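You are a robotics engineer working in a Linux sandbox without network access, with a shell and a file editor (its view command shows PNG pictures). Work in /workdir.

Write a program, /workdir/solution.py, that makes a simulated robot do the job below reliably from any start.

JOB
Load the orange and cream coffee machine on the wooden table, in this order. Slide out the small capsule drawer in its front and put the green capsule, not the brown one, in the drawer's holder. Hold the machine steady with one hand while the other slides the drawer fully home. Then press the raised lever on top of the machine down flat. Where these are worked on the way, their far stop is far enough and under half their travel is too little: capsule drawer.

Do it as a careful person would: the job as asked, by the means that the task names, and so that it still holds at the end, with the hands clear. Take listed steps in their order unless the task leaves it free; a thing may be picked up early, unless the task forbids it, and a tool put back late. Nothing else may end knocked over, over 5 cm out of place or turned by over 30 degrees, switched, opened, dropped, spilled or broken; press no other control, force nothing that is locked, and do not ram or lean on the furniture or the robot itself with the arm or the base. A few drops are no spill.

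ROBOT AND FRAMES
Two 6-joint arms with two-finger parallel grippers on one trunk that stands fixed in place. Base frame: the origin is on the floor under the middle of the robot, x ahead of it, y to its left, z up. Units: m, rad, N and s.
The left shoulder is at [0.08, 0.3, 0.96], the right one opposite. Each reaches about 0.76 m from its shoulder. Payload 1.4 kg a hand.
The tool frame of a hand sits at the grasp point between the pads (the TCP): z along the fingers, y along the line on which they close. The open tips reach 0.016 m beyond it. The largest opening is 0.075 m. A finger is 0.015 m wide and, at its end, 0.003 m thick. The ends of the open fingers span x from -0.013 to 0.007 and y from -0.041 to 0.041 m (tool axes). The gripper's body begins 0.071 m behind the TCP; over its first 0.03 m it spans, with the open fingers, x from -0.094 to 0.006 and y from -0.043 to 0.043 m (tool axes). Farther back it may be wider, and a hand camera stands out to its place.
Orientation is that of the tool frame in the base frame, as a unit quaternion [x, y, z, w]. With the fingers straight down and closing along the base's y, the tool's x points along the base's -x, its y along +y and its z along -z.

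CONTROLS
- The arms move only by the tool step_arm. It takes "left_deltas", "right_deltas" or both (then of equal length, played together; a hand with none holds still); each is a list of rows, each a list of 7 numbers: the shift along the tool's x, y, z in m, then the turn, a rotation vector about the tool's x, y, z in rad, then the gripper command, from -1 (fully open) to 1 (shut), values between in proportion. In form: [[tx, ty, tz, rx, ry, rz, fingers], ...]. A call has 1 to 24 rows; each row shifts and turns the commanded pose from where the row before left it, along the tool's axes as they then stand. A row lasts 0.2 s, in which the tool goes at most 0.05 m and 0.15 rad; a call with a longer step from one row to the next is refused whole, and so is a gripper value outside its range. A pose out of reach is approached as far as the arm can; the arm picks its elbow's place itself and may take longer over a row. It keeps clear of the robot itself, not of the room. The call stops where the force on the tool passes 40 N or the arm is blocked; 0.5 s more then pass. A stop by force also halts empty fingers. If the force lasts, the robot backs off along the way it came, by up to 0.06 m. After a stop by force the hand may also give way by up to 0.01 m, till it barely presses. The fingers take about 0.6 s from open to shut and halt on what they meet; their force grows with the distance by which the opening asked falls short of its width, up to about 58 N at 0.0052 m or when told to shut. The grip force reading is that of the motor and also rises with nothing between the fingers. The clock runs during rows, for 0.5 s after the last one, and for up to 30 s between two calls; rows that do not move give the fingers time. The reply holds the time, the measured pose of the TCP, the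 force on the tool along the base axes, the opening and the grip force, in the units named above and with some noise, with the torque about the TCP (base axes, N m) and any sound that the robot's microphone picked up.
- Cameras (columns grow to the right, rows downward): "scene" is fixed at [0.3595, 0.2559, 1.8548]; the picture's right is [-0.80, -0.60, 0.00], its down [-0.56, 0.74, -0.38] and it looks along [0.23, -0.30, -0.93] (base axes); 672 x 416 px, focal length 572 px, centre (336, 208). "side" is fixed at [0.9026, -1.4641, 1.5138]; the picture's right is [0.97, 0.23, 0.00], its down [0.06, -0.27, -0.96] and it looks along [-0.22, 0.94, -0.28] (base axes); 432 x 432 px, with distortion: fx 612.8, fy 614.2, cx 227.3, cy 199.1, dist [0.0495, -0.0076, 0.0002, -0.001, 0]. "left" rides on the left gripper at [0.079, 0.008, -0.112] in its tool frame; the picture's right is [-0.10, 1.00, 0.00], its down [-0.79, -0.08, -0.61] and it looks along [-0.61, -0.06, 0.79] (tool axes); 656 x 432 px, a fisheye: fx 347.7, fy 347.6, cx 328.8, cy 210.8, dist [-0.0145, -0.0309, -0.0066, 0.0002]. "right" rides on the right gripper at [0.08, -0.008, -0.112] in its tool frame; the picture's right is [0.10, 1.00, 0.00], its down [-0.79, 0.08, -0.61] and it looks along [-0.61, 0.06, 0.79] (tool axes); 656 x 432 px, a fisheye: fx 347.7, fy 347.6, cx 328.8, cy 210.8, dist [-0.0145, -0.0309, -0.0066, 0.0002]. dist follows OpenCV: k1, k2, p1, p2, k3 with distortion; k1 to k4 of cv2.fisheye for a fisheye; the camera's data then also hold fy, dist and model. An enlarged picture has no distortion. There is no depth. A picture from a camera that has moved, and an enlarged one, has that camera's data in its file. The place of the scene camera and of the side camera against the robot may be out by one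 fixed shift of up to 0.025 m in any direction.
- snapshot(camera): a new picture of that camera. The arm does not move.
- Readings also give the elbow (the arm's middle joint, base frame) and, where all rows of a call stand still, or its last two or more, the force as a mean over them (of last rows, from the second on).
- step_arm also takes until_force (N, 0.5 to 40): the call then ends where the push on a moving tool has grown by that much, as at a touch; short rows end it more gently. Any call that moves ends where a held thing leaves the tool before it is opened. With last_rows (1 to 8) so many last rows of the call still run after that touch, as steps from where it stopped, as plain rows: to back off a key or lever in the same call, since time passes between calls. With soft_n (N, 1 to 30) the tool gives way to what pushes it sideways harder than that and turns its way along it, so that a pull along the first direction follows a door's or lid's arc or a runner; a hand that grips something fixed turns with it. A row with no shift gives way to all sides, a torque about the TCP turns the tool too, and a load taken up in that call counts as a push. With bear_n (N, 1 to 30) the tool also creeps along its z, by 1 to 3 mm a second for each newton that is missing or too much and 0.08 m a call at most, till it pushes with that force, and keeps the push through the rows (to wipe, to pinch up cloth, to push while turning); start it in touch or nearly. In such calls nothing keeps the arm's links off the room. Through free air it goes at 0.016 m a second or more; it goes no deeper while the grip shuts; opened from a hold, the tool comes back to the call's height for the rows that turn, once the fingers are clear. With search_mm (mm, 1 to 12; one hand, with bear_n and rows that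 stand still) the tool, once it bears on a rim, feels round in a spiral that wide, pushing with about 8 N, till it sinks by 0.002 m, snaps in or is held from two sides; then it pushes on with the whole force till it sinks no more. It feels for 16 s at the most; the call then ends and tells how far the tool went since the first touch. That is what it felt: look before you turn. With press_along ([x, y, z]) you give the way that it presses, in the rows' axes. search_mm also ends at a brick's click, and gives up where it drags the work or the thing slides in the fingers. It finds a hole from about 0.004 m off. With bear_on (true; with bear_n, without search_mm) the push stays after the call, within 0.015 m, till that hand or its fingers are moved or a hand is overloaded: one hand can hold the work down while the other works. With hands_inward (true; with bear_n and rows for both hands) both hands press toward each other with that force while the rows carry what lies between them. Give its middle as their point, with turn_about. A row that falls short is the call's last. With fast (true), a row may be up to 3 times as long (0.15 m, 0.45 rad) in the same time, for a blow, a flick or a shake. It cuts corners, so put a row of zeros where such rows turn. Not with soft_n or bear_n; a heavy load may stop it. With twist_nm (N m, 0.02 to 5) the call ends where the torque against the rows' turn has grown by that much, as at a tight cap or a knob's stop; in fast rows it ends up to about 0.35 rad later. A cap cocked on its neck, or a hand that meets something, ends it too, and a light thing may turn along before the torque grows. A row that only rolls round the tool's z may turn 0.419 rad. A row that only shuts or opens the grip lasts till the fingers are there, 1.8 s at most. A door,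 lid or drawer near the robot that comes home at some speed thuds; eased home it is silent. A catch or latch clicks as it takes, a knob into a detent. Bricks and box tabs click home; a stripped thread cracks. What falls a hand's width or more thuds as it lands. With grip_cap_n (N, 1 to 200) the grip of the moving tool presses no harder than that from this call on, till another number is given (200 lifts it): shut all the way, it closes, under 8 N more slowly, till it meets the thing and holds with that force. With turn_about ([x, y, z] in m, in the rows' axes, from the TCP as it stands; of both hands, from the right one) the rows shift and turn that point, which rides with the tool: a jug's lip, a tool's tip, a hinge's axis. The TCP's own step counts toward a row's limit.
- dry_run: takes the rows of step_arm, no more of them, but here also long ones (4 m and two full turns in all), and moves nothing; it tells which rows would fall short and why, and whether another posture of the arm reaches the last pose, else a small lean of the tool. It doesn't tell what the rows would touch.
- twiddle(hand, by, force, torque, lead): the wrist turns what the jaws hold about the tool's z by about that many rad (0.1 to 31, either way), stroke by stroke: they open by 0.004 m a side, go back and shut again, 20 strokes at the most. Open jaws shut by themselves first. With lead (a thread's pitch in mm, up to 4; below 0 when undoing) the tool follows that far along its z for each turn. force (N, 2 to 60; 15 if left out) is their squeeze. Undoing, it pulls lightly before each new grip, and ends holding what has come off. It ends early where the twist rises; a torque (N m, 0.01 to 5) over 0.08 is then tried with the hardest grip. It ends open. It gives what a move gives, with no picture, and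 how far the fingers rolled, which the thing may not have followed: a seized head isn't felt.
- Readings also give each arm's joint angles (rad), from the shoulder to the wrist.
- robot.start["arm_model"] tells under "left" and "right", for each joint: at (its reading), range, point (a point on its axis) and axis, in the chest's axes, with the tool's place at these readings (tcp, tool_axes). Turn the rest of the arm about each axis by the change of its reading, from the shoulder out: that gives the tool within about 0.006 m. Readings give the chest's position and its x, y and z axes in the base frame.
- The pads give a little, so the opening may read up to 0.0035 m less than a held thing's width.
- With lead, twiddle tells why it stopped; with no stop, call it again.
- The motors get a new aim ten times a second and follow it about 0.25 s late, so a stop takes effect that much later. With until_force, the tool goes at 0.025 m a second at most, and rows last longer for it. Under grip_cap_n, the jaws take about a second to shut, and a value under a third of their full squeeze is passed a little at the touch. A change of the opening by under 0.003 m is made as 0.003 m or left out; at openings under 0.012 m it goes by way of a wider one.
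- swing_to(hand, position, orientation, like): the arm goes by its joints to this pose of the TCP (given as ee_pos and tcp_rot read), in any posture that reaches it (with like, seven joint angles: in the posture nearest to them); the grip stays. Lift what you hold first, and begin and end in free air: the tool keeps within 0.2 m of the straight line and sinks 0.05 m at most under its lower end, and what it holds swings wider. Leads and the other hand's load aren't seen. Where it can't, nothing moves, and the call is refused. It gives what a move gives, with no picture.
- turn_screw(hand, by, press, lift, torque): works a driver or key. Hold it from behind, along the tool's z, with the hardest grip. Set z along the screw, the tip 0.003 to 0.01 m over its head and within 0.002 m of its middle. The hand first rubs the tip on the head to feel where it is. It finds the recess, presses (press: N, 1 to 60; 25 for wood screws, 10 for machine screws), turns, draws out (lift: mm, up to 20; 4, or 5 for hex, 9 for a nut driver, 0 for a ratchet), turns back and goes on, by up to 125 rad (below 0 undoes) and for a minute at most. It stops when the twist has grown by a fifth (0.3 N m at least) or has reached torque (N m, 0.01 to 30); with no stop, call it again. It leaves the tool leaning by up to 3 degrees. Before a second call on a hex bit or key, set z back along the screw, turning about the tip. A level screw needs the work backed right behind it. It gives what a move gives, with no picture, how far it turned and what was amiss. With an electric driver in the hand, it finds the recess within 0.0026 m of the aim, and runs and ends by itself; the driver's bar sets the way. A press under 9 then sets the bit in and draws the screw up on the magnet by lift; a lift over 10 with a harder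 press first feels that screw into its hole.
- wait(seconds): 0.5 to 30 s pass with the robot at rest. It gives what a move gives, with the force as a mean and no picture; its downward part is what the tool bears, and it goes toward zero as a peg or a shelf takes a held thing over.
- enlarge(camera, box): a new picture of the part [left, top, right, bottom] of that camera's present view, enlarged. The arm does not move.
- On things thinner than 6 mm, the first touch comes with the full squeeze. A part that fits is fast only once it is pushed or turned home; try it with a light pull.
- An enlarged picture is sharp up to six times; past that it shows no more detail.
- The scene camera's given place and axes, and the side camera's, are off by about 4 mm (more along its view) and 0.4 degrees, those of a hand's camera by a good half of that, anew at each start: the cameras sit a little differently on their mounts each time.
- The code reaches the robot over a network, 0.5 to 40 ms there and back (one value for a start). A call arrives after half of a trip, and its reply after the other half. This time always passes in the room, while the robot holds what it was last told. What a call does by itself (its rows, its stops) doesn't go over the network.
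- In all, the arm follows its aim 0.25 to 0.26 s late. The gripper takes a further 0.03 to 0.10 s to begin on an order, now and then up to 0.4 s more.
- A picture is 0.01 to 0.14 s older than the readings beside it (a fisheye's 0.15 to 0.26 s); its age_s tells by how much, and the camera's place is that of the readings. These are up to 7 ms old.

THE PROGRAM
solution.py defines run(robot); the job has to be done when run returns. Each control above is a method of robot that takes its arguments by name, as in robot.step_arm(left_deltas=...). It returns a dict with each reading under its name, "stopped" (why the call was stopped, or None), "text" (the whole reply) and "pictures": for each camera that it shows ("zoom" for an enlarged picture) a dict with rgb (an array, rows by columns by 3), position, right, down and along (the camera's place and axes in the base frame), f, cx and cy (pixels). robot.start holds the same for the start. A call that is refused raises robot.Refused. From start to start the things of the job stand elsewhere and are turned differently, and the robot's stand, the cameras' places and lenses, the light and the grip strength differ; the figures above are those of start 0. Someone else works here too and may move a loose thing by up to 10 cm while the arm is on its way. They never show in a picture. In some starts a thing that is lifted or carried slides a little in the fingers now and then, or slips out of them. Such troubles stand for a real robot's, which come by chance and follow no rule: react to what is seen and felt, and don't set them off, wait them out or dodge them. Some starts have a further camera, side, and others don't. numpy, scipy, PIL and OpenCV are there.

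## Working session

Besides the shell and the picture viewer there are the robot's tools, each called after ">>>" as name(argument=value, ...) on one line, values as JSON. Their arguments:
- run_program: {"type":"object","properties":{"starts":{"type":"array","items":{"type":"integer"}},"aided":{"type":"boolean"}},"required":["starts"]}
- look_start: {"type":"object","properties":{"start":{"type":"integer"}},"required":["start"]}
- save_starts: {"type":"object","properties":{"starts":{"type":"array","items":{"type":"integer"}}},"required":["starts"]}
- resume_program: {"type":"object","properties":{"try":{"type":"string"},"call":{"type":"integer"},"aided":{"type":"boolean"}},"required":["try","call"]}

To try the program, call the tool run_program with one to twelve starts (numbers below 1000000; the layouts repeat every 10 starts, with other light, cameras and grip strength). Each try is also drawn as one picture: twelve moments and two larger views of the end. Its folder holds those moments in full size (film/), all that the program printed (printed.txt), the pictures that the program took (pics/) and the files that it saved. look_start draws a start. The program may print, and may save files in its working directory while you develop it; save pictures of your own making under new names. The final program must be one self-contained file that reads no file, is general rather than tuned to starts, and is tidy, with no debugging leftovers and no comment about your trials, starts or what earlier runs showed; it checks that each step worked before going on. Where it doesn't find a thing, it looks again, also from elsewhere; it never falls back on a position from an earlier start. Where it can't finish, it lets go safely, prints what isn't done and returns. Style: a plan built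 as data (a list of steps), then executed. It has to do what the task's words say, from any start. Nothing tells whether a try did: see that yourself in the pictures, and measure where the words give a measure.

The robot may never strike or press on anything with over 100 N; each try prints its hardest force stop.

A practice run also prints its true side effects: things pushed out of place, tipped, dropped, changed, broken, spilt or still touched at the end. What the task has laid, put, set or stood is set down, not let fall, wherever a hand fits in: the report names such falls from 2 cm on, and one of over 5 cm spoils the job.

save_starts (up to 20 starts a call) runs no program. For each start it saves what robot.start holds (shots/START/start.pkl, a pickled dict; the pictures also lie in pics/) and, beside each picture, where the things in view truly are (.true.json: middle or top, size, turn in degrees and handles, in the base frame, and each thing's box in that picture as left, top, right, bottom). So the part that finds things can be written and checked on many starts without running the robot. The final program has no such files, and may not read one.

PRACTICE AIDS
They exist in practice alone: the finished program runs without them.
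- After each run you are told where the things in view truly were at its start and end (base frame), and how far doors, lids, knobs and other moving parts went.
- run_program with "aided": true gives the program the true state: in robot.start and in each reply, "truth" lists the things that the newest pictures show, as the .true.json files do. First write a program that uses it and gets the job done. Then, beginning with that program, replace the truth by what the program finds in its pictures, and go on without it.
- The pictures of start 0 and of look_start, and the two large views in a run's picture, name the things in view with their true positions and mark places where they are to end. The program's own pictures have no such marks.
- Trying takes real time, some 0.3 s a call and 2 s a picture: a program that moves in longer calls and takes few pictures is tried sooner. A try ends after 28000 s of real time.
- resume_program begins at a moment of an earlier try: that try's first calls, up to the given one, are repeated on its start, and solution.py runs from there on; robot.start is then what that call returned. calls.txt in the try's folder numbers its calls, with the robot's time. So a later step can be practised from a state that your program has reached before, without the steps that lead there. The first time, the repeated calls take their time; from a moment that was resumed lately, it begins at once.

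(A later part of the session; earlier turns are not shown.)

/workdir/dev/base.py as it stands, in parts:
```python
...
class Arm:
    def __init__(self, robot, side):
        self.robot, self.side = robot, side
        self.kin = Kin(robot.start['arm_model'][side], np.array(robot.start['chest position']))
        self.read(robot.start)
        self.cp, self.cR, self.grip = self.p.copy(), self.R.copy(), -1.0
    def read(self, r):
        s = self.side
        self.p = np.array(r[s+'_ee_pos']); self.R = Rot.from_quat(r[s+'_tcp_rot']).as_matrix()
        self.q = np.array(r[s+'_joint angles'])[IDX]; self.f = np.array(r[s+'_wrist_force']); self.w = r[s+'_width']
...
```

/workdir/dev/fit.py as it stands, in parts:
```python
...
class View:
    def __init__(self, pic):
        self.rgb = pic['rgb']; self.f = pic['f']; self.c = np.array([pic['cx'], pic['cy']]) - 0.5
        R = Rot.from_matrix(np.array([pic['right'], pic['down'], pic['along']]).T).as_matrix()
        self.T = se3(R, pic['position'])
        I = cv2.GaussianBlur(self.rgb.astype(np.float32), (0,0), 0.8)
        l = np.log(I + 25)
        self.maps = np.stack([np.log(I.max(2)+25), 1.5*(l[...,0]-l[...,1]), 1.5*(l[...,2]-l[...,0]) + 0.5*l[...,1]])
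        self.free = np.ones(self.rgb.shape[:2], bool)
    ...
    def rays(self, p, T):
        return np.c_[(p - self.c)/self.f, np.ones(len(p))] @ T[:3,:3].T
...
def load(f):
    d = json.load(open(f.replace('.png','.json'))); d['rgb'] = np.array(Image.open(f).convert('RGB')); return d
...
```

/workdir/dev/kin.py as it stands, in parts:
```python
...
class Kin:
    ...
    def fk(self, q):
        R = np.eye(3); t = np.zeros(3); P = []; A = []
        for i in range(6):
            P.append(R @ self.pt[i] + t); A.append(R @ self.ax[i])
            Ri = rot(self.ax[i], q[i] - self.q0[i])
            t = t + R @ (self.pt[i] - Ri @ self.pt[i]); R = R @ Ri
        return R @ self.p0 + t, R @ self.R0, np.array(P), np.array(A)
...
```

View /workdir/view/a.png

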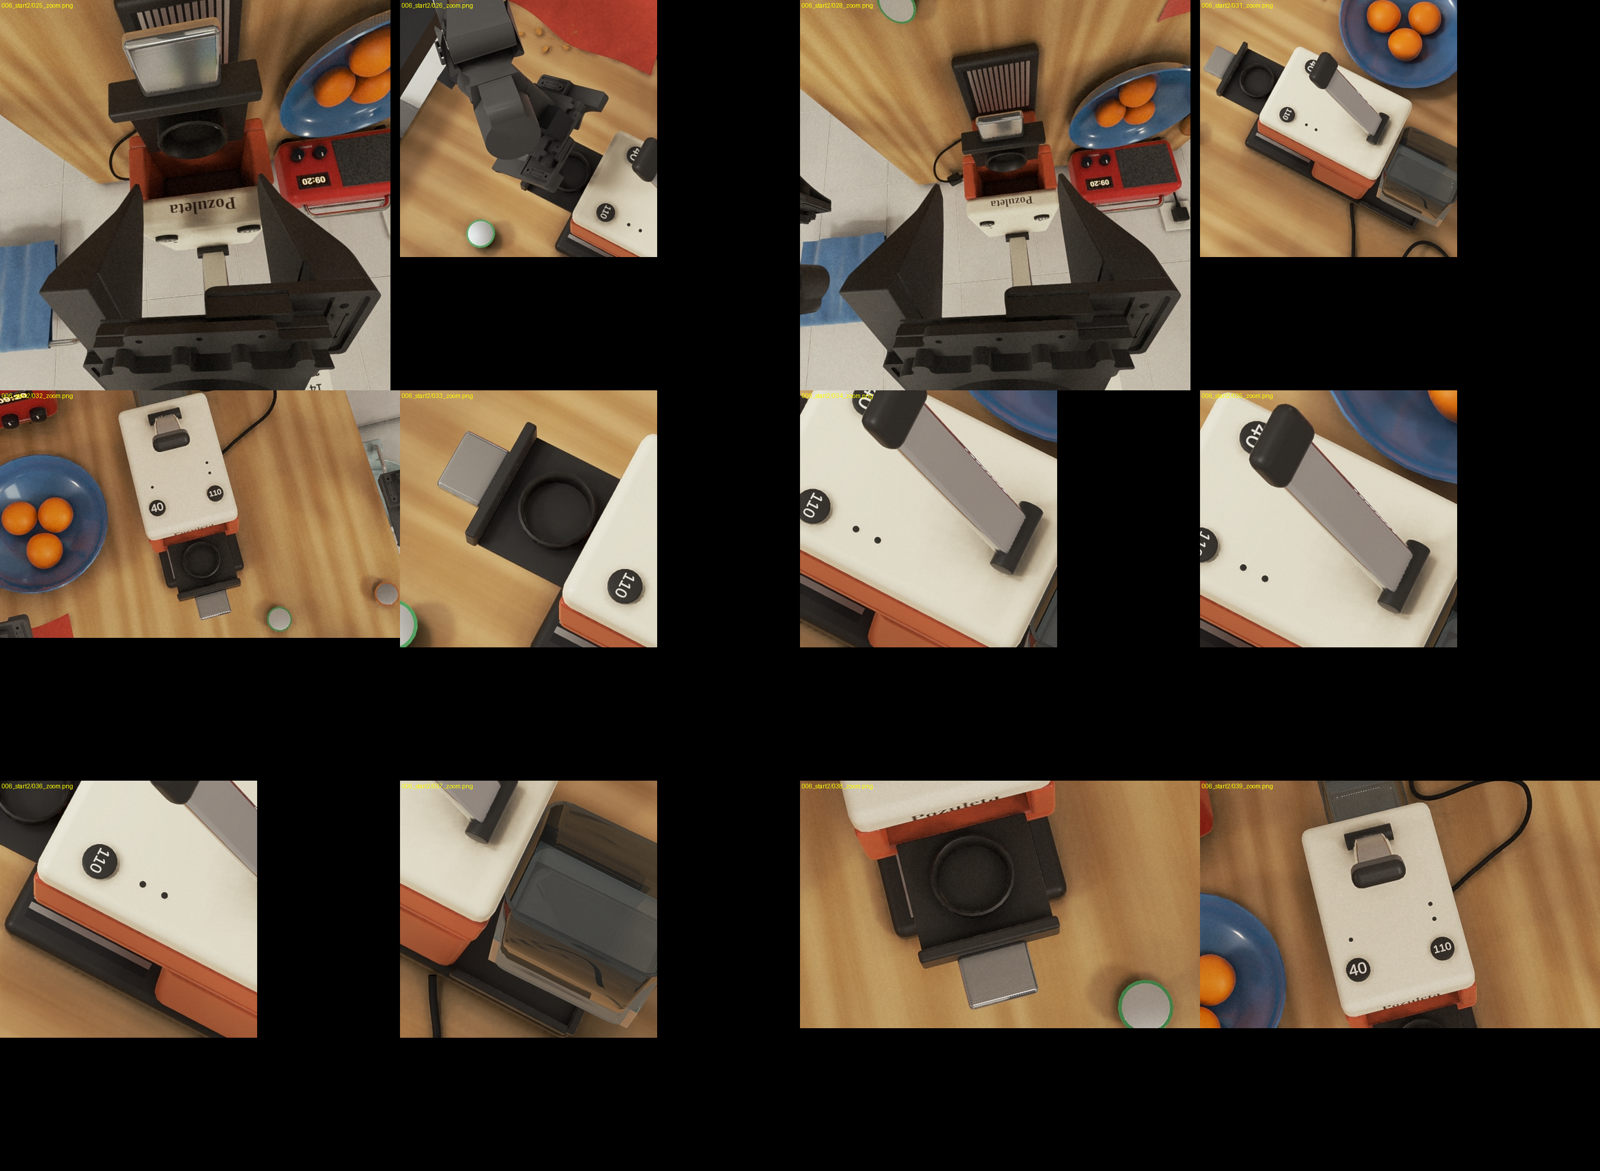

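```bash
cd /workdir; python3 - <<'E'
import sys; sys.path.insert(0,'dev')
from fit import *
np.set_printoptions(precision=2)
for st in (6,13,29):
    LOG,PICS,am=pickle.load(open(f'runs/007_start{st}/log.pkl','rb'))
    for side in ('left','right'):
        k=Kin(am[side],np.array([0,0,.96])); E=[];T=[]
        for tag,sd,cp,cR,p,R,q,f,tq,w in LOG:
            if sd!=side: continue
            pc,Rc,Pp,Ax=k.fk(q); J=np.vstack([np.cross(Ax,pc-Pp).T,Ax.T])
            E.append(np.linalg.solve(J,np.r_[cp-p,Rot.from_matrix(cR@R.T).as_rotvec()])); T.append(J.T@np.r_[f,tq])
        E=np.array(E);T=np.array(T)
        print(st,side,'kp',np.array([np.polyfit(E[:,j],T[:,j],1)[0] for j in range(6)]),'r',np.array([np.corrcoef(E[:,j],T[:,j])[0,1] for j in range(6)]),'sd tau',T.std(0),'mean e',E.mean(0)*1e3)
def plane(st,a,b):
    v=View(load(f'shots/{st}/pics/000_scene.png')); r=v.rays(np.array([a,b],float),v.T); n=np.cross(*r); n/=np.linalg.norm(n); return n,n@v.T[:3,3]
for st,a,b in ((2,(195,402),(500,306)),(7,(303,412),(568,238)),(5,(143,93),(203,413)),(0,(648,190),(525,400)),(1,(120,270),(195,410))):
    n,d=plane(st,a,b); print(st,[round((d-n[2]*z)/n[0],3) for z in (.8,.85,.9)],n)
E
python3 dev/an.py 2>&1 | grep lag
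```

```text
6 left kp [-33.76  24.33 -81.11  13.22  -1.25  -8.45] r [-0.21  0.44 -0.57  0.11 -0.04 -0.29] sd tau [0.6  0.68 1.66 1.16 0.22 0.18] mean e [-0.76 -1.33 -0.25  0.36 -1.55 -1.31]
6 right kp [-32.83  -9.1  -84.78  48.86   8.35  -4.78] r [-0.47 -0.14 -0.76  0.68  0.5  -0.36] sd tau [0.35 0.62 1.19 0.72 0.12 0.08] mean e [ 1.61  3.7  -3.51 -1.65  0.73 -0.84]
13 left kp [ -65.45   17.59 -134.95   45.2    10.72   -9.6 ] r [-0.53  0.33 -0.76  0.33  0.36 -0.56] sd tau [0.44 0.64 1.71 1.16 0.15 0.11] mean e [ 0.9   1.79 -3.22  2.7  -0.58  0.04]
13 right kp [-32.47 -12.23 -91.82  54.7    6.47  -8.51] r [-0.35 -0.16 -0.73  0.57  0.28 -0.5 ] sd tau [0.36 0.83 1.45 0.94 0.15 0.11] mean e [-0.33  1.12 -4.61  2.68 -1.14  0.31]
29 left kp [ -62.11   25.15 -126.94   28.      9.82  -10.78] r [-0.58  0.42 -0.76  0.27  0.28 -0.47] sd tau [0.46 0.58 1.51 0.95 0.18 0.11] mean e [ 0.07  3.13 -5.04  2.31 -0.13  0.38]
29 right kp [-62.23  11.72 -90.01  41.52   8.87  -9.  ] r [-0.45  0.19 -0.56  0.38  0.35 -0.32] sd tau [0.56 0.66 1.51 1.   0.2  0.15] mean e [ 2.63 -0.82  2.13 -3.83  2.97 -0.95]
2 [np.float64(0.154), np.float64(0.158), np.float64(0.161)] [-1.   -0.03  0.07]
7 [np.float64(0.173), np.float64(0.177), np.float64(0.181)] [-1.    0.04  0.09]
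5 [np.float64(0.147), np.float64(0.16), np.float64(0.172)] [-0.97 -0.02  0.25]
0 [np.float64(0.134), np.float64(0.145), np.float64(0.155)] [ 0.98  0.01 -0.21]
1 [np.float64(0.035), np.float64(0.051), np.float64(0.067)] [-0.95  0.08  0.3 ]
   lag mrad +  [ 0.9 11.7  7.8  5.8  3.8  4. ] sd [2.6 3.1 7.7 6.1 2.7 3.1]  -  [ -4.  -14.  -10.   -5.8  -7.4  -7.5] sd [1.7 3.9 5.1 7.3 3.5 3.8]
   lag mrad +  [3.5 8.2 6.4 4.9 6.9 3. ] sd [2.6 5.  6.2 5.5 3.  4.3]  -  [ -3.8  -7.3 -10.  -11.3  -6.   -8.2] sd [2.4 3.6 4.4 6.6 3.  1.7]
   lag mrad +  [ 3.6 12.8  2.6 10.4  3.7  7.8] sd [1.8 3.2 3.8 3.3 2.9 1.3]  -  [ -3.3 -13.4 -12.8  -2.2  -5.4  -5.8] sd [1.3 2.7 4.8 5.  2.1 1.1]
   lag mrad +  [ 2.7 11.   6.3 13.4  3.9  6.8] sd [1.8 2.6 5.  4.2 3.  3.1]  -  [ -5.1 -12.6 -15.2  -6.8  -7.8  -7.2] sd [0.8 2.4 5.3 5.4 4.3 2.3]
   lag mrad +  [ 3.5 10.2  4.6  9.2  4.   4.9] sd [1.8 2.7 3.2 4.9 2.7 2.6]  -  [ -3.7  -8.9 -11.9  -4.7  -3.9  -2.9] sd [1.8 3.2 3.8 4.8 3.1 1.7]
   lag mrad +  [6.  9.9 9.6 0.4 9.9 3. ] sd [1.5 2.7 5.  6.3 3.3 3.3]  -  [ -2.  -14.1  -2.6 -10.2  -5.7  -6.6] sd [1.5 3.6 5.  5.1 2.4 1.5]
```

```bash
mkdir -p /workdir/src; cd /workdir/src; cat > a_shapes.py <<'E'
"""Load the capsule coffee machine: drawer out, green capsule in, drawer home, lever down.

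The machine and the capsule are found by fitting solid models to the edges in the pictures.
The fits of the machine also calibrate the arms, so moves are planned in true coordinates.
The job is the list of steps in PLAN at the end of this file.

Poses are 4 x 4 matrices. The machine's frame lies on the table under its middle, with x out
of its front and z up. The capsule's frame lies in its middle, with z toward its foil lid.
"""
import itertools
from collections import namedtuple

import cv2
import numpy as np
from scipy.ndimage import map_coordinates, maximum_filter

inv = np.linalg.inv
norm = np.linalg.norm
rad = np.radians
UP = np.array([0.0, 0.0, 1.0])
SIDES = ("left", "right")


class Trouble(Exception):
    """A step has not worked; the message says what was seen or felt."""


# ---------------------------------------------------------------- poses

def pose(position=(0, 0, 0), turn=(0, 0, 0)):
    matrix = np.eye(4)
    matrix[:3, :3] = cv2.Rodrigues(np.array(turn, float))[0]
    matrix[:3, 3] = position
    return matrix


def pose_from_axes(position, axes):
    u, _, vt = np.linalg.svd(np.array(axes, float).T)
    matrix = pose(position)
    matrix[:3, :3] = u @ vt
    return matrix


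def turn_of(matrix):
    return cv2.Rodrigues(np.ascontiguousarray(matrix[:3, :3]))[0].ravel()


def apply(matrix, points):
    return np.asarray(points) @ matrix[:3, :3].T + matrix[:3, 3]


def nudged(matrix, change):
    """The pose shifted by change[:3] and turned by change[3:] about its own origin."""
    result = pose(turn=change[3:]) @ matrix
    result[:3, 3] = matrix[:3, 3] + change[:3]
    return result


def difference(start, end):
    """The change that nudges one pose to another."""
    return np.r_[end[:3, 3] - start[:3, 3], turn_of(end @ start.T * np.outer([1, 1, 1, 0], [1, 1, 1, 0]))
                 if False else turn_of(end[:3, :3] @ start[:3, :3].T)]


def line(start, end, shift, turn):
    """Poses from start (left out) to end, in steps of at most this shift and turn."""
    change = difference(start, end)
    count = max(1, int(np.ceil(max(norm(change[:3]) / shift, norm(change[3:]) / turn))))
    return [nudged(start, change * (k + 1) / count) for k in range(count)]


def raised(matrix, height):
    return pose(height * UP) @ matrix


def backed(matrix, distance):
    return matrix @ pose((0, 0, -distance))


def hand_pose(position, heading, tilt):
    """A tool pose whose fingers lean by tilt from straight down toward heading."""
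    return pose(position, heading * UP) @ pose(turn=(0, np.pi - tilt, 0))


def wrapped(angle):
    return (angle + np.pi) % (2 * np.pi) - np.pi


# ---------------------------------------------------------------- shapes

# A convex solid: the hull of its corners, grown by its rounding. Parts of one group move together.
Part = namedtuple("Part", "group paint low high corners rounding")


def block(xs, ys, zs):
    return np.array(list(itertools.product(xs, ys, zs)), float)


def box(group, paint, xs, ys, zs, rounding=0.0):
    low, high = np.sort([xs, ys, zs], axis=1).T
    return Part(group, paint, low, high, block(*zip(low + rounding, high - rounding)), rounding)


def drum(group, paint, centre, ends, radii, axis=2):
    angles = np.linspace(0, 2 * np.pi, 32, endpoint=False)
    circle = np.c_[np.cos(angles), np.sin(angles)]
    corners = np.vstack([np.insert(centre + radius * circle, axis, end, axis=1)
                         for end, radius in zip(ends, np.broadcast_to(radii, 2))])
    return Part(group, paint, corners.min(0), corners.max(0), corners, 0.0)


BODY, DRAWER, LEVER = range(3)
TRAVEL = 0.072
RAISED = rad(54.5)
TOP = 0.2433
PIVOT = (-0.0274, 0.0, 0.252)
KNOB = np.array([0.165, 0.0, 0.011])     # the knob's upper face, in the lever's frame
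TAB = np.array([0.160, 0.0, 0.178])      # in the drawer's frame
HOLDER = np.array([0.091, 0.0, 0.174])   # the holder's floor, in the drawer's frame
BUTTONS = [(0.0925, -0.039), (0.0925, 0.039)]
MACHINE = [
    box(BODY, "dark", (-0.152, 0.152), (-0.064, 0.064), (0.0, 0.0215), 0.006),
    box(BODY, "orange", (-0.050, 0.0306), (-0.0613, 0.0613), (0.022, 0.160), 0.006),
    box(BODY, "orange", (-0.050, 0.1278), (-0.0627, 0.0627), (0.1504, 0.167), 0.004),
    box(BODY, "orange", (-0.050, 0.1278), (-0.0627, -0.045), (0.167, 0.2135), 0.004),
    box(BODY, "orange", (-0.050, 0.1278), (0.045, 0.0627), (0.167, 0.2135), 0.004),
    box(BODY, "vague", (-0.045, 0.116), (-0.047, 0.047), (0.167, 0.2135)),
    box(BODY, "vague", (-0.155, -0.055), (-0.060, 0.060), (0.022, 0.235)),
    box(BODY, "vague", (0.070, 0.100), (-0.012, 0.012), (0.130, 0.150)),
    box(BODY, "cream", (-0.0452, 0.1276), (-0.062, 0.062), (0.2135, TOP), 0.008),
    *[drum(BODY, "dark", centre, (TOP, 0.247), 0.0107) for centre in BUTTONS],
    box(DRAWER, "dark", (0.1296, 0.1376), (-0.044, 0.044), (0.1664, 0.190), 0.002),
    box(DRAWER, "steel", (0.1376, 0.171), (-0.0222, 0.0222), (0.1732, 0.183), 0.003),
    box(DRAWER, "dark", (0.045, 0.1296), (-0.0418, 0.0418), (0.167, 0.1713), 0.001),
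    drum(DRAWER, "dark", HOLDER[:2], (0.1713, 0.187), 0.0265),
    drum(LEVER, "dark", (0.0, 0.0), (-0.0217, 0.0217), 0.0076, axis=1),
    box(LEVER, "vague", (0.0, 0.150), (-0.017, 0.017), (-0.005, 0.005), 0.002),
    box(LEVER, "dark", (0.150, 0.1806), (-0.022, 0.022), (-0.005, 0.011), 0.006),
]

HALF_HEIGHT = 0.0145
RIM = 0.0195
CAPSULE = [
    drum(0, "green", (0.0, 0.0), (-HALF_HEIGHT, 0.0115), (0.015, 0.018)),
    drum(0, "green", (0.0, 0.0), (0.0115, HALF_HEIGHT), RIM),
    drum(0, "foil", (0.0, 0.0), (HALF_HEIGHT, HALF_HEIGHT + 0.0002), 0.0165),
]

FULL_OPENING = 0.075
TRUNK = box(0, "dark", (-0.15, 0.17), (-0.42, 0.42), (-0.20, -0.07))   # about the chest


def finger_hulls(opening):
    """Convex pieces of the fingers and their rail, in the tool's frame."""
    tip = block((0.006, -0.010), (0.0, 0.004), (0.016,))
    middle = np.array([(0.006, 0.0, -0.035), (0.006, 0.026, -0.035), (-0.040, 0.0, -0.035)])
    root = np.array([(0.006, 0.0, -0.072), (0.006, 0.040, -0.060), (0.006, 0.040, -0.072),
                     (-0.094, 0.0, -0.066), (-0.094, 0.020, -0.066)])
    fingers = [(np.vstack(piece) + (0, opening / 2, 0)) * (1, sign, 1)
               for piece in ((tip, middle), (middle, root)) for sign in (-1, 1)]
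    return fingers + [block((-0.094, 0.008), (-0.048, 0.048), (-0.100, -0.068))]


WRIST_HULLS = [block((-0.085, -0.005), (-0.035, 0.035), (-0.17, -0.10)),
               block((-0.095, 0.000), (-0.040, 0.040), (-0.27, -0.17)),
               block((0.065, 0.100), (-0.020, 0.020), (-0.135, -0.105)),
               block((0.000, 0.070), (-0.008, 0.008), (-0.128, -0.112))]


def skin(hulls):
    """Points spread over convex pieces, for clearance tests."""
    points = [a + t * (b - a) for hull in hulls for a, b in itertools.combinations(hull, 2)
              for t in (0.0, 0.25, 0.5, 0.75, 1.0)]
    return np.unique(np.round(points, 4), axis=0)


def distance_to(part, points):
    """Signed distance from the nearest of these points to the part's bounding box."""
    outside = np.maximum(part.low - points, points - part.high)
    return (norm(np.maximum(outside, 0), axis=1) + np.minimum(outside.max(1), 0)).min()

E
python3 - <<'E'
import re
s=open('/workdir/src/a_shapes.py').read()
s=s.replace('''turn_of(end @ start.T * np.outer([1, 1, 1, 0], [1, 1, 1, 0]))
                 if False else turn_of(end[:3, :3] @ start[:3, :3].T)]''','turn_of(end[:3, :3] @ start[:3, :3].T)]')
open('/workdir/src/a_shapes.py','w').write(s)
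E
cat > b_vision.py <<'E'

# ---------------------------------------------------------------- fitting models to pictures

BRIGHT, RED, PALE, GREEN = range(4)
# The colour map in which an edge shows, and its sign, by (paint inside, paint outside).
CONTRASTS = [("green", None, GREEN, 1), (None, "green", GREEN, -1),
             ("orange", None, RED, 1), (None, "orange", RED, -1),
             ("dark", None, BRIGHT, -1), (None, "dark", BRIGHT, 1),
             ("cream", "none", PALE, 1), ("foil", "none", PALE, 1)]

Outline = namedtuple("Outline", "group point pixel normal channel sign")
Fit = namedtuple("Fit", "value spread matches share")


class View:
    """An undistorted picture as colour maps, with the pixels that no arm hides."""

    def __init__(self, picture):
        self.focal = picture["f"]
        self.centre = np.array([picture["cx"], picture["cy"]]) - 0.5
        self.pose = pose_from_axes(picture["position"], [picture[k] for k in ("right", "down", "along")])
        logs = np.log(cv2.GaussianBlur(picture["rgb"].astype(np.float32), (0, 0), 0.8) + 25)
        red, green, blue = np.moveaxis(logs, 2, 0)
        self.maps = np.stack([logs.max(2), 1.5 * (red - green), 1.5 * (blue - red) + 0.5 * green,
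                              2.0 * (green - np.maximum(red, blue))])
        self.free = np.ones(red.shape, bool)
        self.size = np.array(red.shape[::-1])

    def project(self, points):
        return self.centre + self.focal * points[..., :2] / np.maximum(points[..., 2:], 1e-3)

    def rays(self, pixels):
        return np.c_[(pixels - self.centre) / self.focal, np.ones(len(pixels))]

    def index(self, pixels):
        whole = np.clip(np.rint(pixels).astype(int), 0, self.size - 1)
        return whole[..., 1], whole[..., 0]

    def sample(self, channel, pixels):
        channel = np.broadcast_to(channel, pixels.shape[:-1])
        return map_coordinates(self.maps, [channel, pixels[..., 1], pixels[..., 0]], order=1, mode="nearest")

    def cover(self, hulls):
        """The pixels that these convex pieces, given in the camera's frame, cover."""
        mask = np.zeros(self.free.shape, np.uint8)
        for hull in hulls:
            if hull[:, 2].min() > 0.002:
                cv2.fillConvexPoly(mask, cv2.convexHull(np.rint(self.project(hull)).astype(np.int32)), 1)
        return mask

    def hide(self, hulls):
        reach = 2 * int(0.015 * self.focal) + 1
        self.free &= cv2.dilate(self.cover(hulls), np.ones((reach, reach), np.uint8)) == 0


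def silhouette(view, part, frame, gap):
    """Points along a part's outline and their outward normals, and the planes that bound it."""
    corners = apply(frame, part.corners)
    start = corners[cv2.convexHull(view.project(corners).astype(np.float32), returnPoints=False)[:, 0]]
    end = np.roll(start, -1, axis=0)
    planes = np.cross(start, end)
    planes *= -np.sign(planes @ corners.mean(0))[:, None] / (norm(planes, axis=1)[:, None] + 1e-12)
    ends = np.r_[0, np.cumsum(norm(view.project(end) - view.project(start), axis=1))]
    along = np.arange(gap / 2, min(ends[-1], 6000), gap)
    edge = np.searchsorted(ends, along) - 1
    share = ((along - ends[edge]) / (ends[edge + 1] - ends[edge]))[:, None]
    points = start[edge] * (1 - share) + end[edge] * share + part.rounding * planes[edge]
    return points, planes[edge], planes


def outline(view, parts, frames, gap=7.0):
    """The model's visible edges, for its groups at these poses in the camera's frame."""
    points, normals, bounds = zip(*[silhouette(view, part, frames[part.group], gap) for part in parts])
    owner = np.repeat(np.arange(len(parts)), [len(p) for p in points])
    points, normal = np.vstack(points), np.vstack(normals)[:, :2]
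    pixel, normal = view.project(points), normal / (norm(normal, axis=1)[:, None] + 1e-12)
    eyes = [inv(frame) for frame in frames]

    def seen_at(pixels):
        rays = view.rays(pixels)
        depth, who = np.full(len(rays), np.inf), np.full(len(rays), -1)
        for k, (part, planes) in enumerate(zip(parts, bounds)):
            eye = eyes[part.group]
            slabs = (np.array([part.low, part.high]) - eye[:3, 3])[:, None] / (rays @ eye[:3, :3].T + 1e-12)
            enter, leave = slabs.min(0).max(1), slabs.max(0).min(1)
            hit = (0 < enter) & (enter < np.minimum(leave, depth))
            hit &= (rays @ planes.T).max(1) * enter < part.rounding + 1e-5
            depth[hit], who[hit] = enter[hit], k
        return who

    paints = np.array([part.paint for part in parts] + ["none"])
    inside, outside = paints[owner], paints[seen_at(pixel + 3 * normal)]
    channel, sign = np.zeros(len(owner), int), np.zeros(len(owner))
    for near, far, colour, way in CONTRASTS[::-1]:
        match = ((inside == near) | (near is None)) & ((outside == far) | (far is None))
        channel[match], sign[match] = colour, way
    keep = (sign != 0) & (inside != outside) & (inside != "vague") & (outside != "vague")
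    keep &= (seen_at(pixel - 3 * normal) == owner) & (points[:, 2] > 0.01)
    keep &= (pixel > 4).all(1) & (pixel < view.size - 5).all(1)
    group = np.array([part.group for part in parts])[owner]
    local = np.einsum("nij,nj->ni", np.array(eyes)[group, :3], np.c_[points, np.ones(len(points))])
    return Outline(*[field[keep] for field in (group, local, pixel, normal, channel, sign)])


def contrast(view, edges, shifts, blur):
    """How well the picture agrees with each edge point, for each shift of the outline."""
    if blur not in view.blurred:
        view.blurred[blur] = np.stack([cv2.GaussianBlur(m, (0, 0), blur) for m in view.maps])
    inner, outer = [view.index((edges.pixel + way * 2.4 * blur * edges.normal)[:, None] + shifts) for way in (-1, 1)]
    channel = edges.channel[:, None]
    step = view.blurred[blur][(channel, *inner)] - view.blurred[blur][(channel, *outer)]
    return np.clip(edges.sign[:, None] * step, -0.5, 0.5) * (view.free[inner] & view.free[outer])


def best_shift(view, edges, reach):
    """The shift of the whole outline, in pixels, that suits the picture best."""
    steps = np.arange(-reach, reach + 1, 4)
    shifts = np.stack(np.meshgrid(steps, steps), -1).reshape(-1, 2)
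    return shifts[contrast(view, edges, shifts, 2.5).sum(0).argmax()]


def nearest_edges(view, edges, reach):
    """For each edge point, the way along its normal to the picture's edge, and a weight for it."""
    steps = np.arange(-reach - 2, reach + 2.1)
    profile = view.sample(edges.channel[:, None], edges.pixel[:, None] + steps[:, None] * edges.normal[:, None])
    slope, steps = (profile[:, :-2] - profile[:, 2:]) * edges.sign[:, None], steps[1:-1]
    best = (slope * np.exp(-0.5 * (steps / reach) ** 2))[:, 1:-1].argmax(1) + 1
    before, peak, after = [slope[np.arange(len(best)), best + k] for k in (-1, 0, 1)]
    way = steps[best] + np.clip(0.5 * (before - after) / np.minimum(before - 2 * peak + after, -1e-6), -1, 1)
    free = view.free[view.index(edges.pixel + way[:, None] * edges.normal)]
    return way, np.clip((peak - 0.06) / 0.12, 0, 1) * (free & (peak >= before) & (peak >= after))


def fit(view, parts, model, prior, spread, search=0, guess=None, reaches=(16, 11, 8, 6, 4, 3, 3)):
    """Update a Gaussian belief so that the parts, posed by model(value), lie on the picture's edges."""
    value, stiffness = (prior if guess is None else guess).copy(), inv(spread)
    for reach in [None] * bool(search) + list(reaches):
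        edges = outline(view, parts, model(value))
        if len(edges.pixel) < 10:
            return Fit(prior, spread, 0, 0.0)

        def across(trial):
            frames = np.array(model(trial))[edges.group]
            pixel = view.project(np.einsum("nij,nj->ni", frames[:, :3, :3], edges.point) + frames[:, :3, 3])
            return ((pixel - edges.pixel) * edges.normal).sum(1)

        slopes = np.stack([across(value + 1e-5 * unit) / 1e-5 for unit in np.eye(len(value))], 1)
        if reach is None:
            way, trust, scale = edges.normal @ best_shift(view, edges, search), np.full(len(slopes), 1e-3), np.inf
        else:
            (way, trust), scale = nearest_edges(view, edges, reach), reach / 4
            trust = trust * min(1.0, 1 / scale ** 2) / 4
        change = np.zeros(len(value))
        for _ in range(8):
            weight = trust / (1 + ((way - slopes @ change) / scale) ** 2) ** 2
            information = slopes.T @ (slopes * weight[:, None]) + stiffness
            change = np.linalg.solve(information, slopes.T @ (weight * way) + stiffness @ (prior - value))
        value += change
    matches = int(((np.abs(way - slopes @ change) < 1.0) & (trust > 0.05)).sum())
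    return Fit(value, inv(information), matches, matches / max(1, view.free[view.index(edges.pixel)].sum()))

E
python3 - <<'E'
s=open('/workdir/src/b_vision.py').read()
s=s.replace("        self.size = np.array(red.shape[::-1])\n","        self.size = np.array(red.shape[::-1])\n        self.blurred = {}\n")
open('/workdir/src/b_vision.py','w').write(s)
E
```

```text
(no output)
```

```bash
cd /workdir/src; cat > c_arm.py <<'E'

# ---------------------------------------------------------------- arms

JOINTS = [0, 1, 3, 4, 5, 6]
FRICTION_LAG = np.array([3.5, 11.0, 8.0, 7.0, 6.0, 6.0]) * 1e-3   # rad by which a joint trails its command


class Arm:
    """One arm: kinematics, readings and moves, in coordinates corrected by the world's belief."""

    def __init__(self, world, side):
        self.world, self.side = world, side
        model = world.robot.start["arm_model"][side]
        self.rest, self.limits = [np.array(model[key])[JOINTS] for key in ("at", "range")]
        self.pivots = apply(world.chest, np.array(model["point"])[JOINTS])
        axes = np.array(model["axis"])[JOINTS] @ world.chest[:3, :3].T
        self.axes = axes / norm(axes, axis=1)[:, None]
        self.rest_tool = world.chest @ pose_from_axes(model["tcp"], model["tool_axes"])
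        self.read(world.robot.start)
        self.aim, self.lag, self.grip, self.loaded = self.tool_at(self.reading), np.zeros(6), -1.0, False
        self.outward = np.sign(self.pivots[0, 1])
        self.home = hand_pose(self.pivots[1] + (0.27, 0, 0.04), 0.0, rad(35))

    def read(self, reply):
        self.reading = np.array(reply[f"{self.side}_joint angles"])[JOINTS]
        self.opening = reply[f"{self.side}_width"]
        self.force = np.array(reply.get(f"{self.side}_mean force", reply[f"{self.side}_wrist_force"]))

    def links(self, joints):
        frames = [np.eye(4)]
        for pivot, axis, angle in zip(self.pivots, self.axes, joints - self.rest):
            turn = pose(turn=axis * angle)
            turn[:3, 3] = pivot - turn[:3, :3] @ pivot
            frames.append(frames[-1] @ turn)
        return np.array(frames)

    def tool_at(self, joints):
        return self.links(joints)[-1] @ self.rest_tool

    def pivots_at(self, links):
        return np.einsum("nij,nj->ni", links[:-1, :3, :3], self.pivots) + links[:-1, :3, 3]

    @property
    def joints(self):
        return self.reading + self.world.value[ERRORS[self.side]]

    @property
    def tool(self):
        return self.tool_at(self.joints)

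    def solve(self, goal, joints):
        """Joint angles near the given ones that put the tool at goal, or None."""
        for _ in range(40):
            links = self.links(joints)
            tool = links[-1] @ self.rest_tool
            error = difference(tool, goal) * (1, 1, 1, 0.3, 0.3, 0.3)
            if norm(error) < 1e-4:
                return joints
            axes = np.einsum("nij,nj->ni", links[:-1, :3, :3], self.axes)
            slopes = np.c_[np.cross(axes, tool[:3, 3] - self.pivots_at(links)), 0.3 * axes]
            step = np.linalg.solve(slopes @ slopes.T + 1e-5 * np.eye(6), slopes @ error)
            joints = np.clip(joints + step * min(1.0, 0.4 / np.abs(step).max()), *self.limits.T)
        return None

    def leeway(self, joints):
        """How far the posture is from the joints' limits, in rad."""
        return np.minimum(joints - self.limits[:, 0], self.limits[:, 1] - joints).min()

    def hulls(self, joints, opening):
        """Convex pieces of the fingers, the wrist and the forearm, in the base frame."""
        links = self.links(joints)
        hand = [apply(links[-1] @ self.rest_tool, hull) for hull in finger_hulls(opening) + WRIST_HULLS]
        star = 0.05 * np.vstack([np.eye(3), -np.eye(3)])
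        pivots = self.pivots_at(links)
        return hand + [np.vstack([pivots[k] + star, pivots[k + 1] + star]) for k in (2, 3)]

    def rows(self, goals, shift, turn):
        """Rows through these true poses, each overshot by the lag that the joints' friction causes."""
        rows, joints = [], self.joints
        for goal in goals:
            target = self.solve(goal, joints)
            if target is None:
                raise Trouble(f"the {self.side} arm does not reach where it has to go")
            self.lag = np.clip(self.lag + 3 * (target - joints), -FRICTION_LAG, FRICTION_LAG)
            joints = target
            for aim in line(self.aim, self.tool_at(target - self.joints + self.reading + self.lag), shift, turn):
                step = inv(self.aim) @ aim
                rows.append([*step[:3, 3], *turn_of(step), self.grip])
                self.aim = aim
        return rows

    def play(self, rows, **options):
        """Run rows; returns why they were stopped, or None."""
        for first in range(0, len(rows), 24):
            part = np.array(rows[first:first + 24], float).tolist()
            stopped = self.world.call("step_arm", **{f"{self.side}_deltas": part}, **options)["stopped"]
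            if stopped:
                return stopped
        return None

    def still(self, count=1):
        return [[0, 0, 0, 0, 0, 0, self.grip]] * count

    def move(self, *goals, shift=0.03, touching=False, **options):
        """Go through these poses. In free air the command is then anchored anew on the readings."""
        stopped = self.play(self.rows(goals, shift, min(0.13, 6 * shift)) + self.still(), **options)
        if stopped or not touching:
            self.aim = self.tool_at(self.reading + self.lag)
        if stopped:
            raise Trouble(f"the {self.side} arm was stopped: {stopped}")

    def settle(self, goal, tolerance=0.0015, shift=0.015):
        """Go to a pose nearby and correct what the soft joints leave; returns the distance left."""
        for _ in range(4):
            self.move(goal, shift=shift)
            miss = norm(difference(self.tool, goal)[:3])
            if miss < tolerance:
                break
        return miss

    def open(self, opening=FULL_OPENING):
        self.grip = 1 - 2 * opening / FULL_OPENING
        for _ in range(4):
            self.play(self.still(3))
            if self.opening > opening - 0.006:
                break
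        self.loaded = False

    def shut(self, force):
        self.grip = 1.0
        for _ in range(5):
            before = self.opening
            self.play(self.still(2), grip_cap_n=force)
            if abs(self.opening - before) < 0.001:
                break

E
cat > d_world.py <<'E'

# ---------------------------------------------------------------- what is known of the scene

# The belief: the machine's place and yaw, its drawer and lever, and the errors of the scene
# camera's pose and of each arm's joint readings.
PLACE, YAW, SLIDE, ANGLE = slice(0, 3), 3, 4, 5
ERRORS = {"scene": slice(6, 12), "left": slice(12, 18), "right": slice(18, 24)}
DOUBTS = np.r_[[0.03] * 3, 0.1, 0.001, 0.01, [0.012] * 3, [0.007] * 3, [0.045] * 12]
TABLE_HEIGHTS = (0.65, 0.70, 0.75, 0.80, 0.85)
CELL = 0.004
GRID = np.stack(np.meshgrid(np.arange(0.2, 1.05, CELL), np.arange(-0.6, 0.6, CELL)), -1)


def machine_frames(value):
    body = pose(value[PLACE], value[YAW] * UP)
    return [body, body @ pose((value[SLIDE], 0, 0)), body @ pose(PIVOT, (0, -value[ANGLE], 0))]


def top_template(yaw):
    """The machine's cream top with its two buttons, as seen from above, and its middle's x."""
    steps = np.arange(-30, 31) * CELL
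    x, y = np.moveaxis(np.stack(np.meshgrid(steps, steps), -1) @ pose(turn=yaw * UP)[:2, :2], 2, 0)
    x = x + 0.041
    beyond = np.maximum(np.abs(x - 0.041) - 0.086, np.abs(y) - 0.062)
    template = np.where(beyond < 0, 1.0, np.where(beyond < 0.02, -1.0, 0.0))
    template[(np.abs(y) < 0.022) & (beyond < 0) & (x < 0.09)] = 0.0
    for button in BUTTONS:
        template[np.hypot(x - button[0], y - button[1]) < 0.011] = -4.0
    return (template - template.mean()).astype(np.float32), 0.041


class World:
    """The robot's senses and the belief that they feed."""

    def __init__(self, robot):
        self.robot = robot
        self.chest = pose_from_axes(robot.start["chest position"], robot.start["chest axes"])
        self.value, self.spread = np.zeros(len(DOUBTS)), np.diag(DOUBTS ** 2)
        self.value[ANGLE] = RAISED
        self.arms = {side: Arm(self, side) for side in SIDES}
        self.last_seen = {side: arm.reading for side, arm in self.arms.items()}
        self.capsule = None
        self.clutter = []

    def call(self, name, **arguments):
        reply = getattr(self.robot, name)(**arguments)
        if "left_width" in reply:
            for arm in self.arms.values():
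                arm.read(reply)
        return reply

    def frame(self, group=BODY):
        return machine_frames(self.value)[group]

    def doubt(self, index, amount):
        """Allow for an unseen change of these entries of the belief."""
        extra = np.zeros(len(self.value))
        extra[index] = amount
        self.spread = self.spread + np.diag(extra ** 2)

    def view(self, camera, point=None, radius=None):
        """A new picture, enlarged round a point; its eye(value) is the camera's true pose."""
        lens = self.robot.start["pictures"][camera]
        mounted = pose_from_axes(lens["position"], [lens[key] for key in ("right", "down", "along")])
        arm = self.arms.get(camera)
        if arm:
            reading = arm.reading
            mount = inv(arm.tool_at(np.array(self.robot.start[f"{camera}_joint angles"])[JOINTS])) @ mounted

        def eye(value):
            errors = value[ERRORS[camera]]
            return arm.tool_at(reading + errors) @ mount if arm else nudged(mounted, errors)

        size = np.array(lens["rgb"].shape[1::-1])
        corners = np.r_[0, 0, size]
        if point is not None:
            local = apply(inv(eye(self.value)), point)
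            angle = np.arctan2(norm(local[:2]), local[2])
            off = lens["f"] * (angle if lens.get("model") == "fisheye" else np.tan(angle))
            half = np.clip(lens["f"] * radius / norm(local), 30, 0.465 * size.min())
            middle = np.clip((lens["cx"], lens["cy"]) + off * local[:2] / norm(local[:2]), half, size - half)
            corners = np.r_[middle - half, middle + half]
        view = View(self.call("enlarge", camera=camera, box=[int(c) for c in corners])["pictures"]["zoom"])
        view.eye = eye
        for other in self.arms.values():
            hulls = other.hulls(other.joints, other.opening)[:5 if other is arm else None]
            view.hide([apply(inv(eye(self.value)), hull) for hull in hulls])
        return view

    def from_above(self, view, channel, height):
        """A colour map, laid onto the level plane at this height."""
        points = apply(inv(view.eye(self.value)), np.insert(GRID, 2, height, axis=2))
        pixels = view.project(points)
        shown = (pixels > 0).all(2) & (pixels < view.size).all(2) & view.free[view.index(pixels)]
        return view.sample(channel, pixels), shown

    def fit_machine(self, view, value, spread, search, scan=None):
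        """Fit the machine's model; scan = (entry, values) first tries each value for a moving part."""
        def model(trial):
            camera = inv(view.eye(trial))
            return [camera @ frame for frame in machine_frames(trial)]

        def agreement(trial):
            edges = outline(view, MACHINE, model(trial))
            return contrast(view, edges, np.zeros((1, 2)), 1.2).sum()

        result = fit(view, MACHINE, model, value, spread, search)
        if scan is None:
            return result
        trials = np.tile(result.value, (len(scan[1]), 1))
        trials[:, scan[0]] = scan[1]
        return fit(view, MACHINE, model, value, spread, guess=max(trials, key=agreement), reaches=(8, 6, 4, 3, 3))

    def find_machine(self):
        """Search the scene camera's picture for the machine's top and fit the model there."""
        view = self.view("scene")
        candidates = []
        for height in TABLE_HEIGHTS:
            image = self.from_above(view, PALE, height + TOP)[0] + self.from_above(view, BRIGHT, height + TOP)[0]
            for yaw in rad(np.arange(90, 271, 6)):
                template, middle = top_template(yaw)
                scores = cv2.matchTemplate(image, template, cv2.TM_CCOEFF_NORMED)
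                row, column = np.unravel_index(scores.argmax(), scores.shape)
                place = GRID[row + 30, column + 30] - middle * np.array([np.cos(yaw), np.sin(yaw)])
                candidates.append((scores.max(), *place, height, yaw))
        self.doubt(slice(0, 4), DOUBTS[:4])
        view = self.view("scene", np.add(max(candidates)[1:4], 0.15 * UP), 0.24)
        fits = [self.fit_machine(view, np.r_[candidate[1:], self.value[4:]], self.spread, 16)
                for candidate in sorted(candidates)[-3:]]
        best = max(fits, key=lambda result: result.matches)
        if best.share < 0.4:
            raise Trouble("the coffee machine is not to be seen")
        self.value, self.spread = best.value, best.spread

    def look_at_machine(self, camera, scan=None):
        """Refine the belief from one new picture of the machine."""
        if camera in self.arms:
            reading = self.arms[camera].reading
            self.doubt(ERRORS[camera], 0.002 + 0.015 * min(1.0, norm(reading - self.last_seen[camera])))
            self.last_seen[camera] = reading
        if scan:
            self.doubt(scan[0], np.ptp(scan[1]))
        self.doubt([0, 1, YAW], (0.002, 0.002, 0.01))
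        view = self.view(camera, apply(self.frame(), (0.10, 0, 0.15)), 0.24)
        for search in (40, 120):
            result = self.fit_machine(view, self.value, self.spread, search, scan)
            if result.share > 0.5 and result.matches > 50:
                self.value, self.spread = result.value, result.spread
                return
        raise Trouble(f"the {camera} camera does not show the machine as expected")

E
cd /workdir; python3 - <<'E'
import pickle
S=pickle.load(open('shots/0/start.pkl','rb')); print([k for k in S])
E
cat > dev/off.py <<'E'
import sys, pickle, json, time, glob
import numpy as np, cv2
from PIL import Image
src=''.join(open(f).read() for f in sorted(glob.glob('/workdir/src/[a-z]_*.py')))
exec(compile(src,'solution','exec'))
np.set_printoptions(precision=3,suppress=True,linewidth=200)
class Fake:
    def __init__(s,st):
        s.start=pickle.load(open(f'/workdir/shots/{st}/start.pkl','rb')); s.pics=dict(s.start['pictures'])
        s.things=json.load(open(f'/workdir/shots/{st}/pics/000_scene.true.json'))['things']
    def enlarge(s,camera,box):
        p=dict(s.pics[camera])
        if camera=='scene':
            l,t,r,b=box; k=672/max(r-l,b-t)
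            p['rgb']=cv2.resize(p['rgb'][t:b,l:r],None,fx=k,fy=k,interpolation=cv2.INTER_CUBIC); p['f']*=k; p['cx']=(p['cx']-l)*k; p['cy']=(p['cy']-t)*k
        return {'pictures':{'zoom':p}}
def true_machine(things):
    t={x['name']:x for x in things}
    C=np.array(t['capsule coffee machine']['centre']); h=np.array(t['capsule drawer']['handles'][0]); pv=np.array(t['piercing lever']['pivot'])
    return np.r_[C[:2],.75,np.arctan2(*(h-pv)[1::-1])%(2*np.pi)]
def sheet(ims,cols,out,scale=1):
    W=max(i.shape[1] for i in ims); H=max(i.shape[0] for i in ims)
    m=Image.new('RGB',(W*cols,H*((len(ims)+cols-1)//cols)))
    for k,im in enumerate(ims): m.paste(Image.fromarray(im),((k%cols)*W,(k//cols)*H))
    if scale!=1: m=m.resize((int(m.width*scale),int(m.height*scale)),Image.LANCZOS)
    m.save(out)
E
cat > dev/t1.py <<'E'
exec(open('/workdir/dev/off.py').read())
f0=fit; LAST=[]
def fit(*a,**k):
    r=f0(*a,**k); LAST.append((r.matches,round(r.share,2))); return r
for st in range(20):
    R=Fake(st); w=World(R); t=time.time(); LAST.clear()
    try: w.find_machine()
    except Trouble as e: print(e)
    print(st,(w.value[:4]-true_machine(R.things))*[1e3,1e3,1e3,57.3],LAST,round(time.time()-t,1),w.value[4:6])
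E
python3 dev/t1.py
```

```text
['stopped', 'text', 'time_s', 'left_ee_pos', 'left_tcp_rot', 'left_wrist_force', 'left_torque', 'left_width', 'left_grip_force', 'left_joint angles', 'left_elbow', 'right_ee_pos', 'right_tcp_rot', 'right_wrist_force', 'right_torque', 'right_width', 'right_grip_force', 'right_joint angles', 'right_elbow', 'chest position', 'chest axes', 'pictures', 'arm_model']
0 [-8.867 -5.98  10.741 -0.067] [(192, np.float64(0.66)), (194, np.float64(0.67)), (196, np.float64(0.67))] 0.9 [0.    0.954]
1 [-7.2    7.176 24.557  0.096] [(126, np.float64(0.57)), (124, np.float64(0.56)), (125, np.float64(0.56))] 0.8 [-0.001  0.951]
2 [-3.291 13.671 16.755 -0.098] [(114, np.float64(0.5)), (98, np.float64(0.43)), (113, np.float64(0.5))] 0.8 [0.    0.949]
3 [-5.844 -6.364 15.77   0.172] [(209, np.float64(0.74)), (208, np.float64(0.74)), (208, np.float64(0.74))] 0.9 [-0.     0.954]
4 [ -8.277 -13.418  21.715  -0.25 ] [(138, np.float64(0.52)), (120, np.float64(0.45)), (109, np.float64(0.41))] 0.9 [-0.     0.951]
5 [-17.637   3.811   8.153  -0.102] [(158, np.float64(0.56)), (167, np.float64(0.6)), (168, np.float64(0.6))] 1.0 [0.    0.958]
6 [-6.863  8.169 -5.679  0.162] [(150, np.float64(0.52)), (154, np.float64(0.53)), (151, np.float64(0.52))] 0.9 [0.001 0.954]
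7 [ 6.325 12.466 17.349  0.002] [(115, np.float64(0.51)), (110, np.float64(0.48)), (94, np.float64(0.42))] 0.9 [0.    0.946]
8 [ 4.802 -0.916 19.044  0.274] [(135, np.float64(0.65)), (137, np.float64(0.66)), (137, np.float64(0.66))] 1.1 [0.    0.947]
9 [-6.512 24.875 28.543  0.289] [(115, np.float64(0.5)), (111, np.float64(0.48)), (109, np.float64(0.47))] 0.8 [0.    0.948]
10 [-14.81  -14.104   7.866  -0.242] [(164, np.float64(0.57)), (161, np.float64(0.56)), (148, np.float64(0.52))] 0.8 [0.    0.955]
11 [-5.802 12.345 17.658  0.165] [(136, np.float64(0.63)), (134, np.float64(0.62)), (137, np.float64(0.63))] 0.9 [-0.    0.95]
12 [-19.415  -2.103  12.093   0.436] [(116, np.float64(0.45)), (118, np.float64(0.45)), (126, np.float64(0.48))] 0.8 [0.    0.955]
13 [ -9.853 -16.823  14.607   0.462] [(155, np.float64(0.75)), (142, np.float64(0.69)), (147, np.float64(0.71))] 0.8 [0.    0.955]
14 [-12.539 -11.61   19.191   0.182] [(190, np.float64(0.71)), (190, np.float64(0.71)), (188, np.float64(0.71))] 0.8 [0.    0.957]
15 [-24.425  -9.186  13.689   0.144] [(147, np.float64(0.51)), (146, np.float64(0.51)), (150, np.float64(0.52))] 0.8 [-0.     0.951]
16 [10.316 -5.935 18.854  0.167] [(137, np.float64(0.46)), (142, np.float64(0.48)), (143, np.float64(0.48))] 0.9 [-0.    0.95]
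17 [-20.428   6.955   1.361   0.144] [(117, np.float64(0.52)), (135, np.float64(0.6)), (123, np.float64(0.55))] 0.9 [-0.     0.955]
18 [ 2.555  0.464 16.544  0.621] [(109, np.float64(0.52)), (107, np.float64(0.52)), (114, np.float64(0.55))] 0.8 [-0.     0.948]
19 [-17.12   12.199  20.051   0.442] [(110, np.float64(0.39)), (118, np.float64(0.42)), (119, np.float64(0.42))] 0.9 [0.    0.948]
```

```bash
cd /workdir; cat > dev/t2.py <<'E'
exec(open('/workdir/dev/off.py').read())
ims=[]
for st in range(20):
    R=Fake(st); v=View(R.start['pictures']['scene']); g=v.maps[GREEN].copy()
    c=[t for t in R.things if t['name']=='coffee capsule'][0]; l,t,r,b=c['box']
    inb=np.sort(g[t-2:b+2,l-2:r+2].ravel())[::-1]; g2=g.copy(); g2[t-4:b+4,l-4:r+4]=-1
    o=np.sort(g2.ravel())[::-1]
    print(st,inb[[0,20,50]],o[[0,20,200,5000]],np.unravel_index(g2.argmax(),g.shape))
    ims.append(cv2.resize(R.start['pictures']['scene']['rgb'][t-6:t+30,l-6:l+30],None,fx=4,fy=4,interpolation=cv2.INTER_NEAREST))
LOG,PICS,am=pickle.load(open('runs/007_start6/log.pkl','rb'))
for i in (2,14,15):
    v=View(PICS[i][-1]); ims.append(cv2.resize(np.repeat(np.clip(128+v.maps[GREEN]*128,0,255).astype(np.uint8)[...,None],3,2),(144,144))); print(np.sort(v.maps[GREEN].ravel())[::-1][[0,200,1000,3000,6000,20000]])
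sheet(ims,8,'view/a.png')
E
python3 dev/t2.py
```

```text
0 [0.263 0.202 0.136] [0.064 0.044 0.026 0.016] (np.int64(138), np.int64(242))
1 [0.201 0.14  0.118] [0.122 0.103 0.082 0.058] (np.int64(314), np.int64(535))
2 [-0.004 -0.051 -0.088] [ 0.116  0.099 -0.006 -0.057] (np.int64(162), np.int64(425))
3 [0.354 0.27  0.228] [0.132 0.108 0.085 0.039] (np.int64(217), np.int64(385))
4 [0.072 0.045 0.022] [ 0.029  0.014  0.009 -0.003] (np.int64(155), np.int64(445))
5 [0.341 0.224 0.15 ] [0.109 0.086 0.071 0.047] (np.int64(182), np.int64(504))
6 [0.16  0.093 0.058] [0.057 0.041 0.026 0.017] (np.int64(144), np.int64(408))
7 [0.171 0.1   0.074] [0.15  0.133 0.111 0.063] (np.int64(127), np.int64(413))
8 [0.31  0.207 0.148] [0.103 0.078 0.053 0.03 ] (np.int64(95), np.int64(403))
9 [0.166 0.113 0.088] [0.083 0.051 0.038 0.023] (np.int64(113), np.int64(390))
10 [0.256 0.202 0.142] [0.102 0.091 0.08  0.072] (np.int64(20), np.int64(510))
11 [0.285 0.238 0.195] [0.096 0.077 0.057 0.038] (np.int64(287), np.int64(498))
12 [-0.047 -0.081 -0.1  ] [ 0.065  0.049 -0.061 -0.159] (np.int64(216), np.int64(467))
13 [0.255 0.168 0.114] [0.16  0.14  0.119 0.012] (np.int64(98), np.int64(230))
14 [0.262 0.188 0.133] [0.069 0.041 0.023 0.017] (np.int64(115), np.int64(419))
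15 [ 0.019 -0.012 -0.034] [ 0.118  0.11   0.101 -0.057] (np.int64(288), np.int64(510))
16 [ 0.011 -0.016 -0.047] [ 0.119  0.107  0.093 -0.082] (np.int64(154), np.int64(472))
17 [0.151 0.107 0.061] [0.11  0.075 0.05  0.038] (np.int64(136), np.int64(419))
18 [0.368 0.214 0.159] [0.574 0.519 0.486 0.023] (np.int64(2), np.int64(32))
19 [ 0.091  0.043 -0.008] [ 0.365  0.303  0.295 -0.   ] (np.int64(0), np.int64(0))
[1.015 0.698 0.361 0.025 0.021 0.016]
[ 0.988  0.852  0.574  0.346 -0.031 -0.056]
[ 0.948  0.749  0.444 -0.035 -0.048 -0.061]
```

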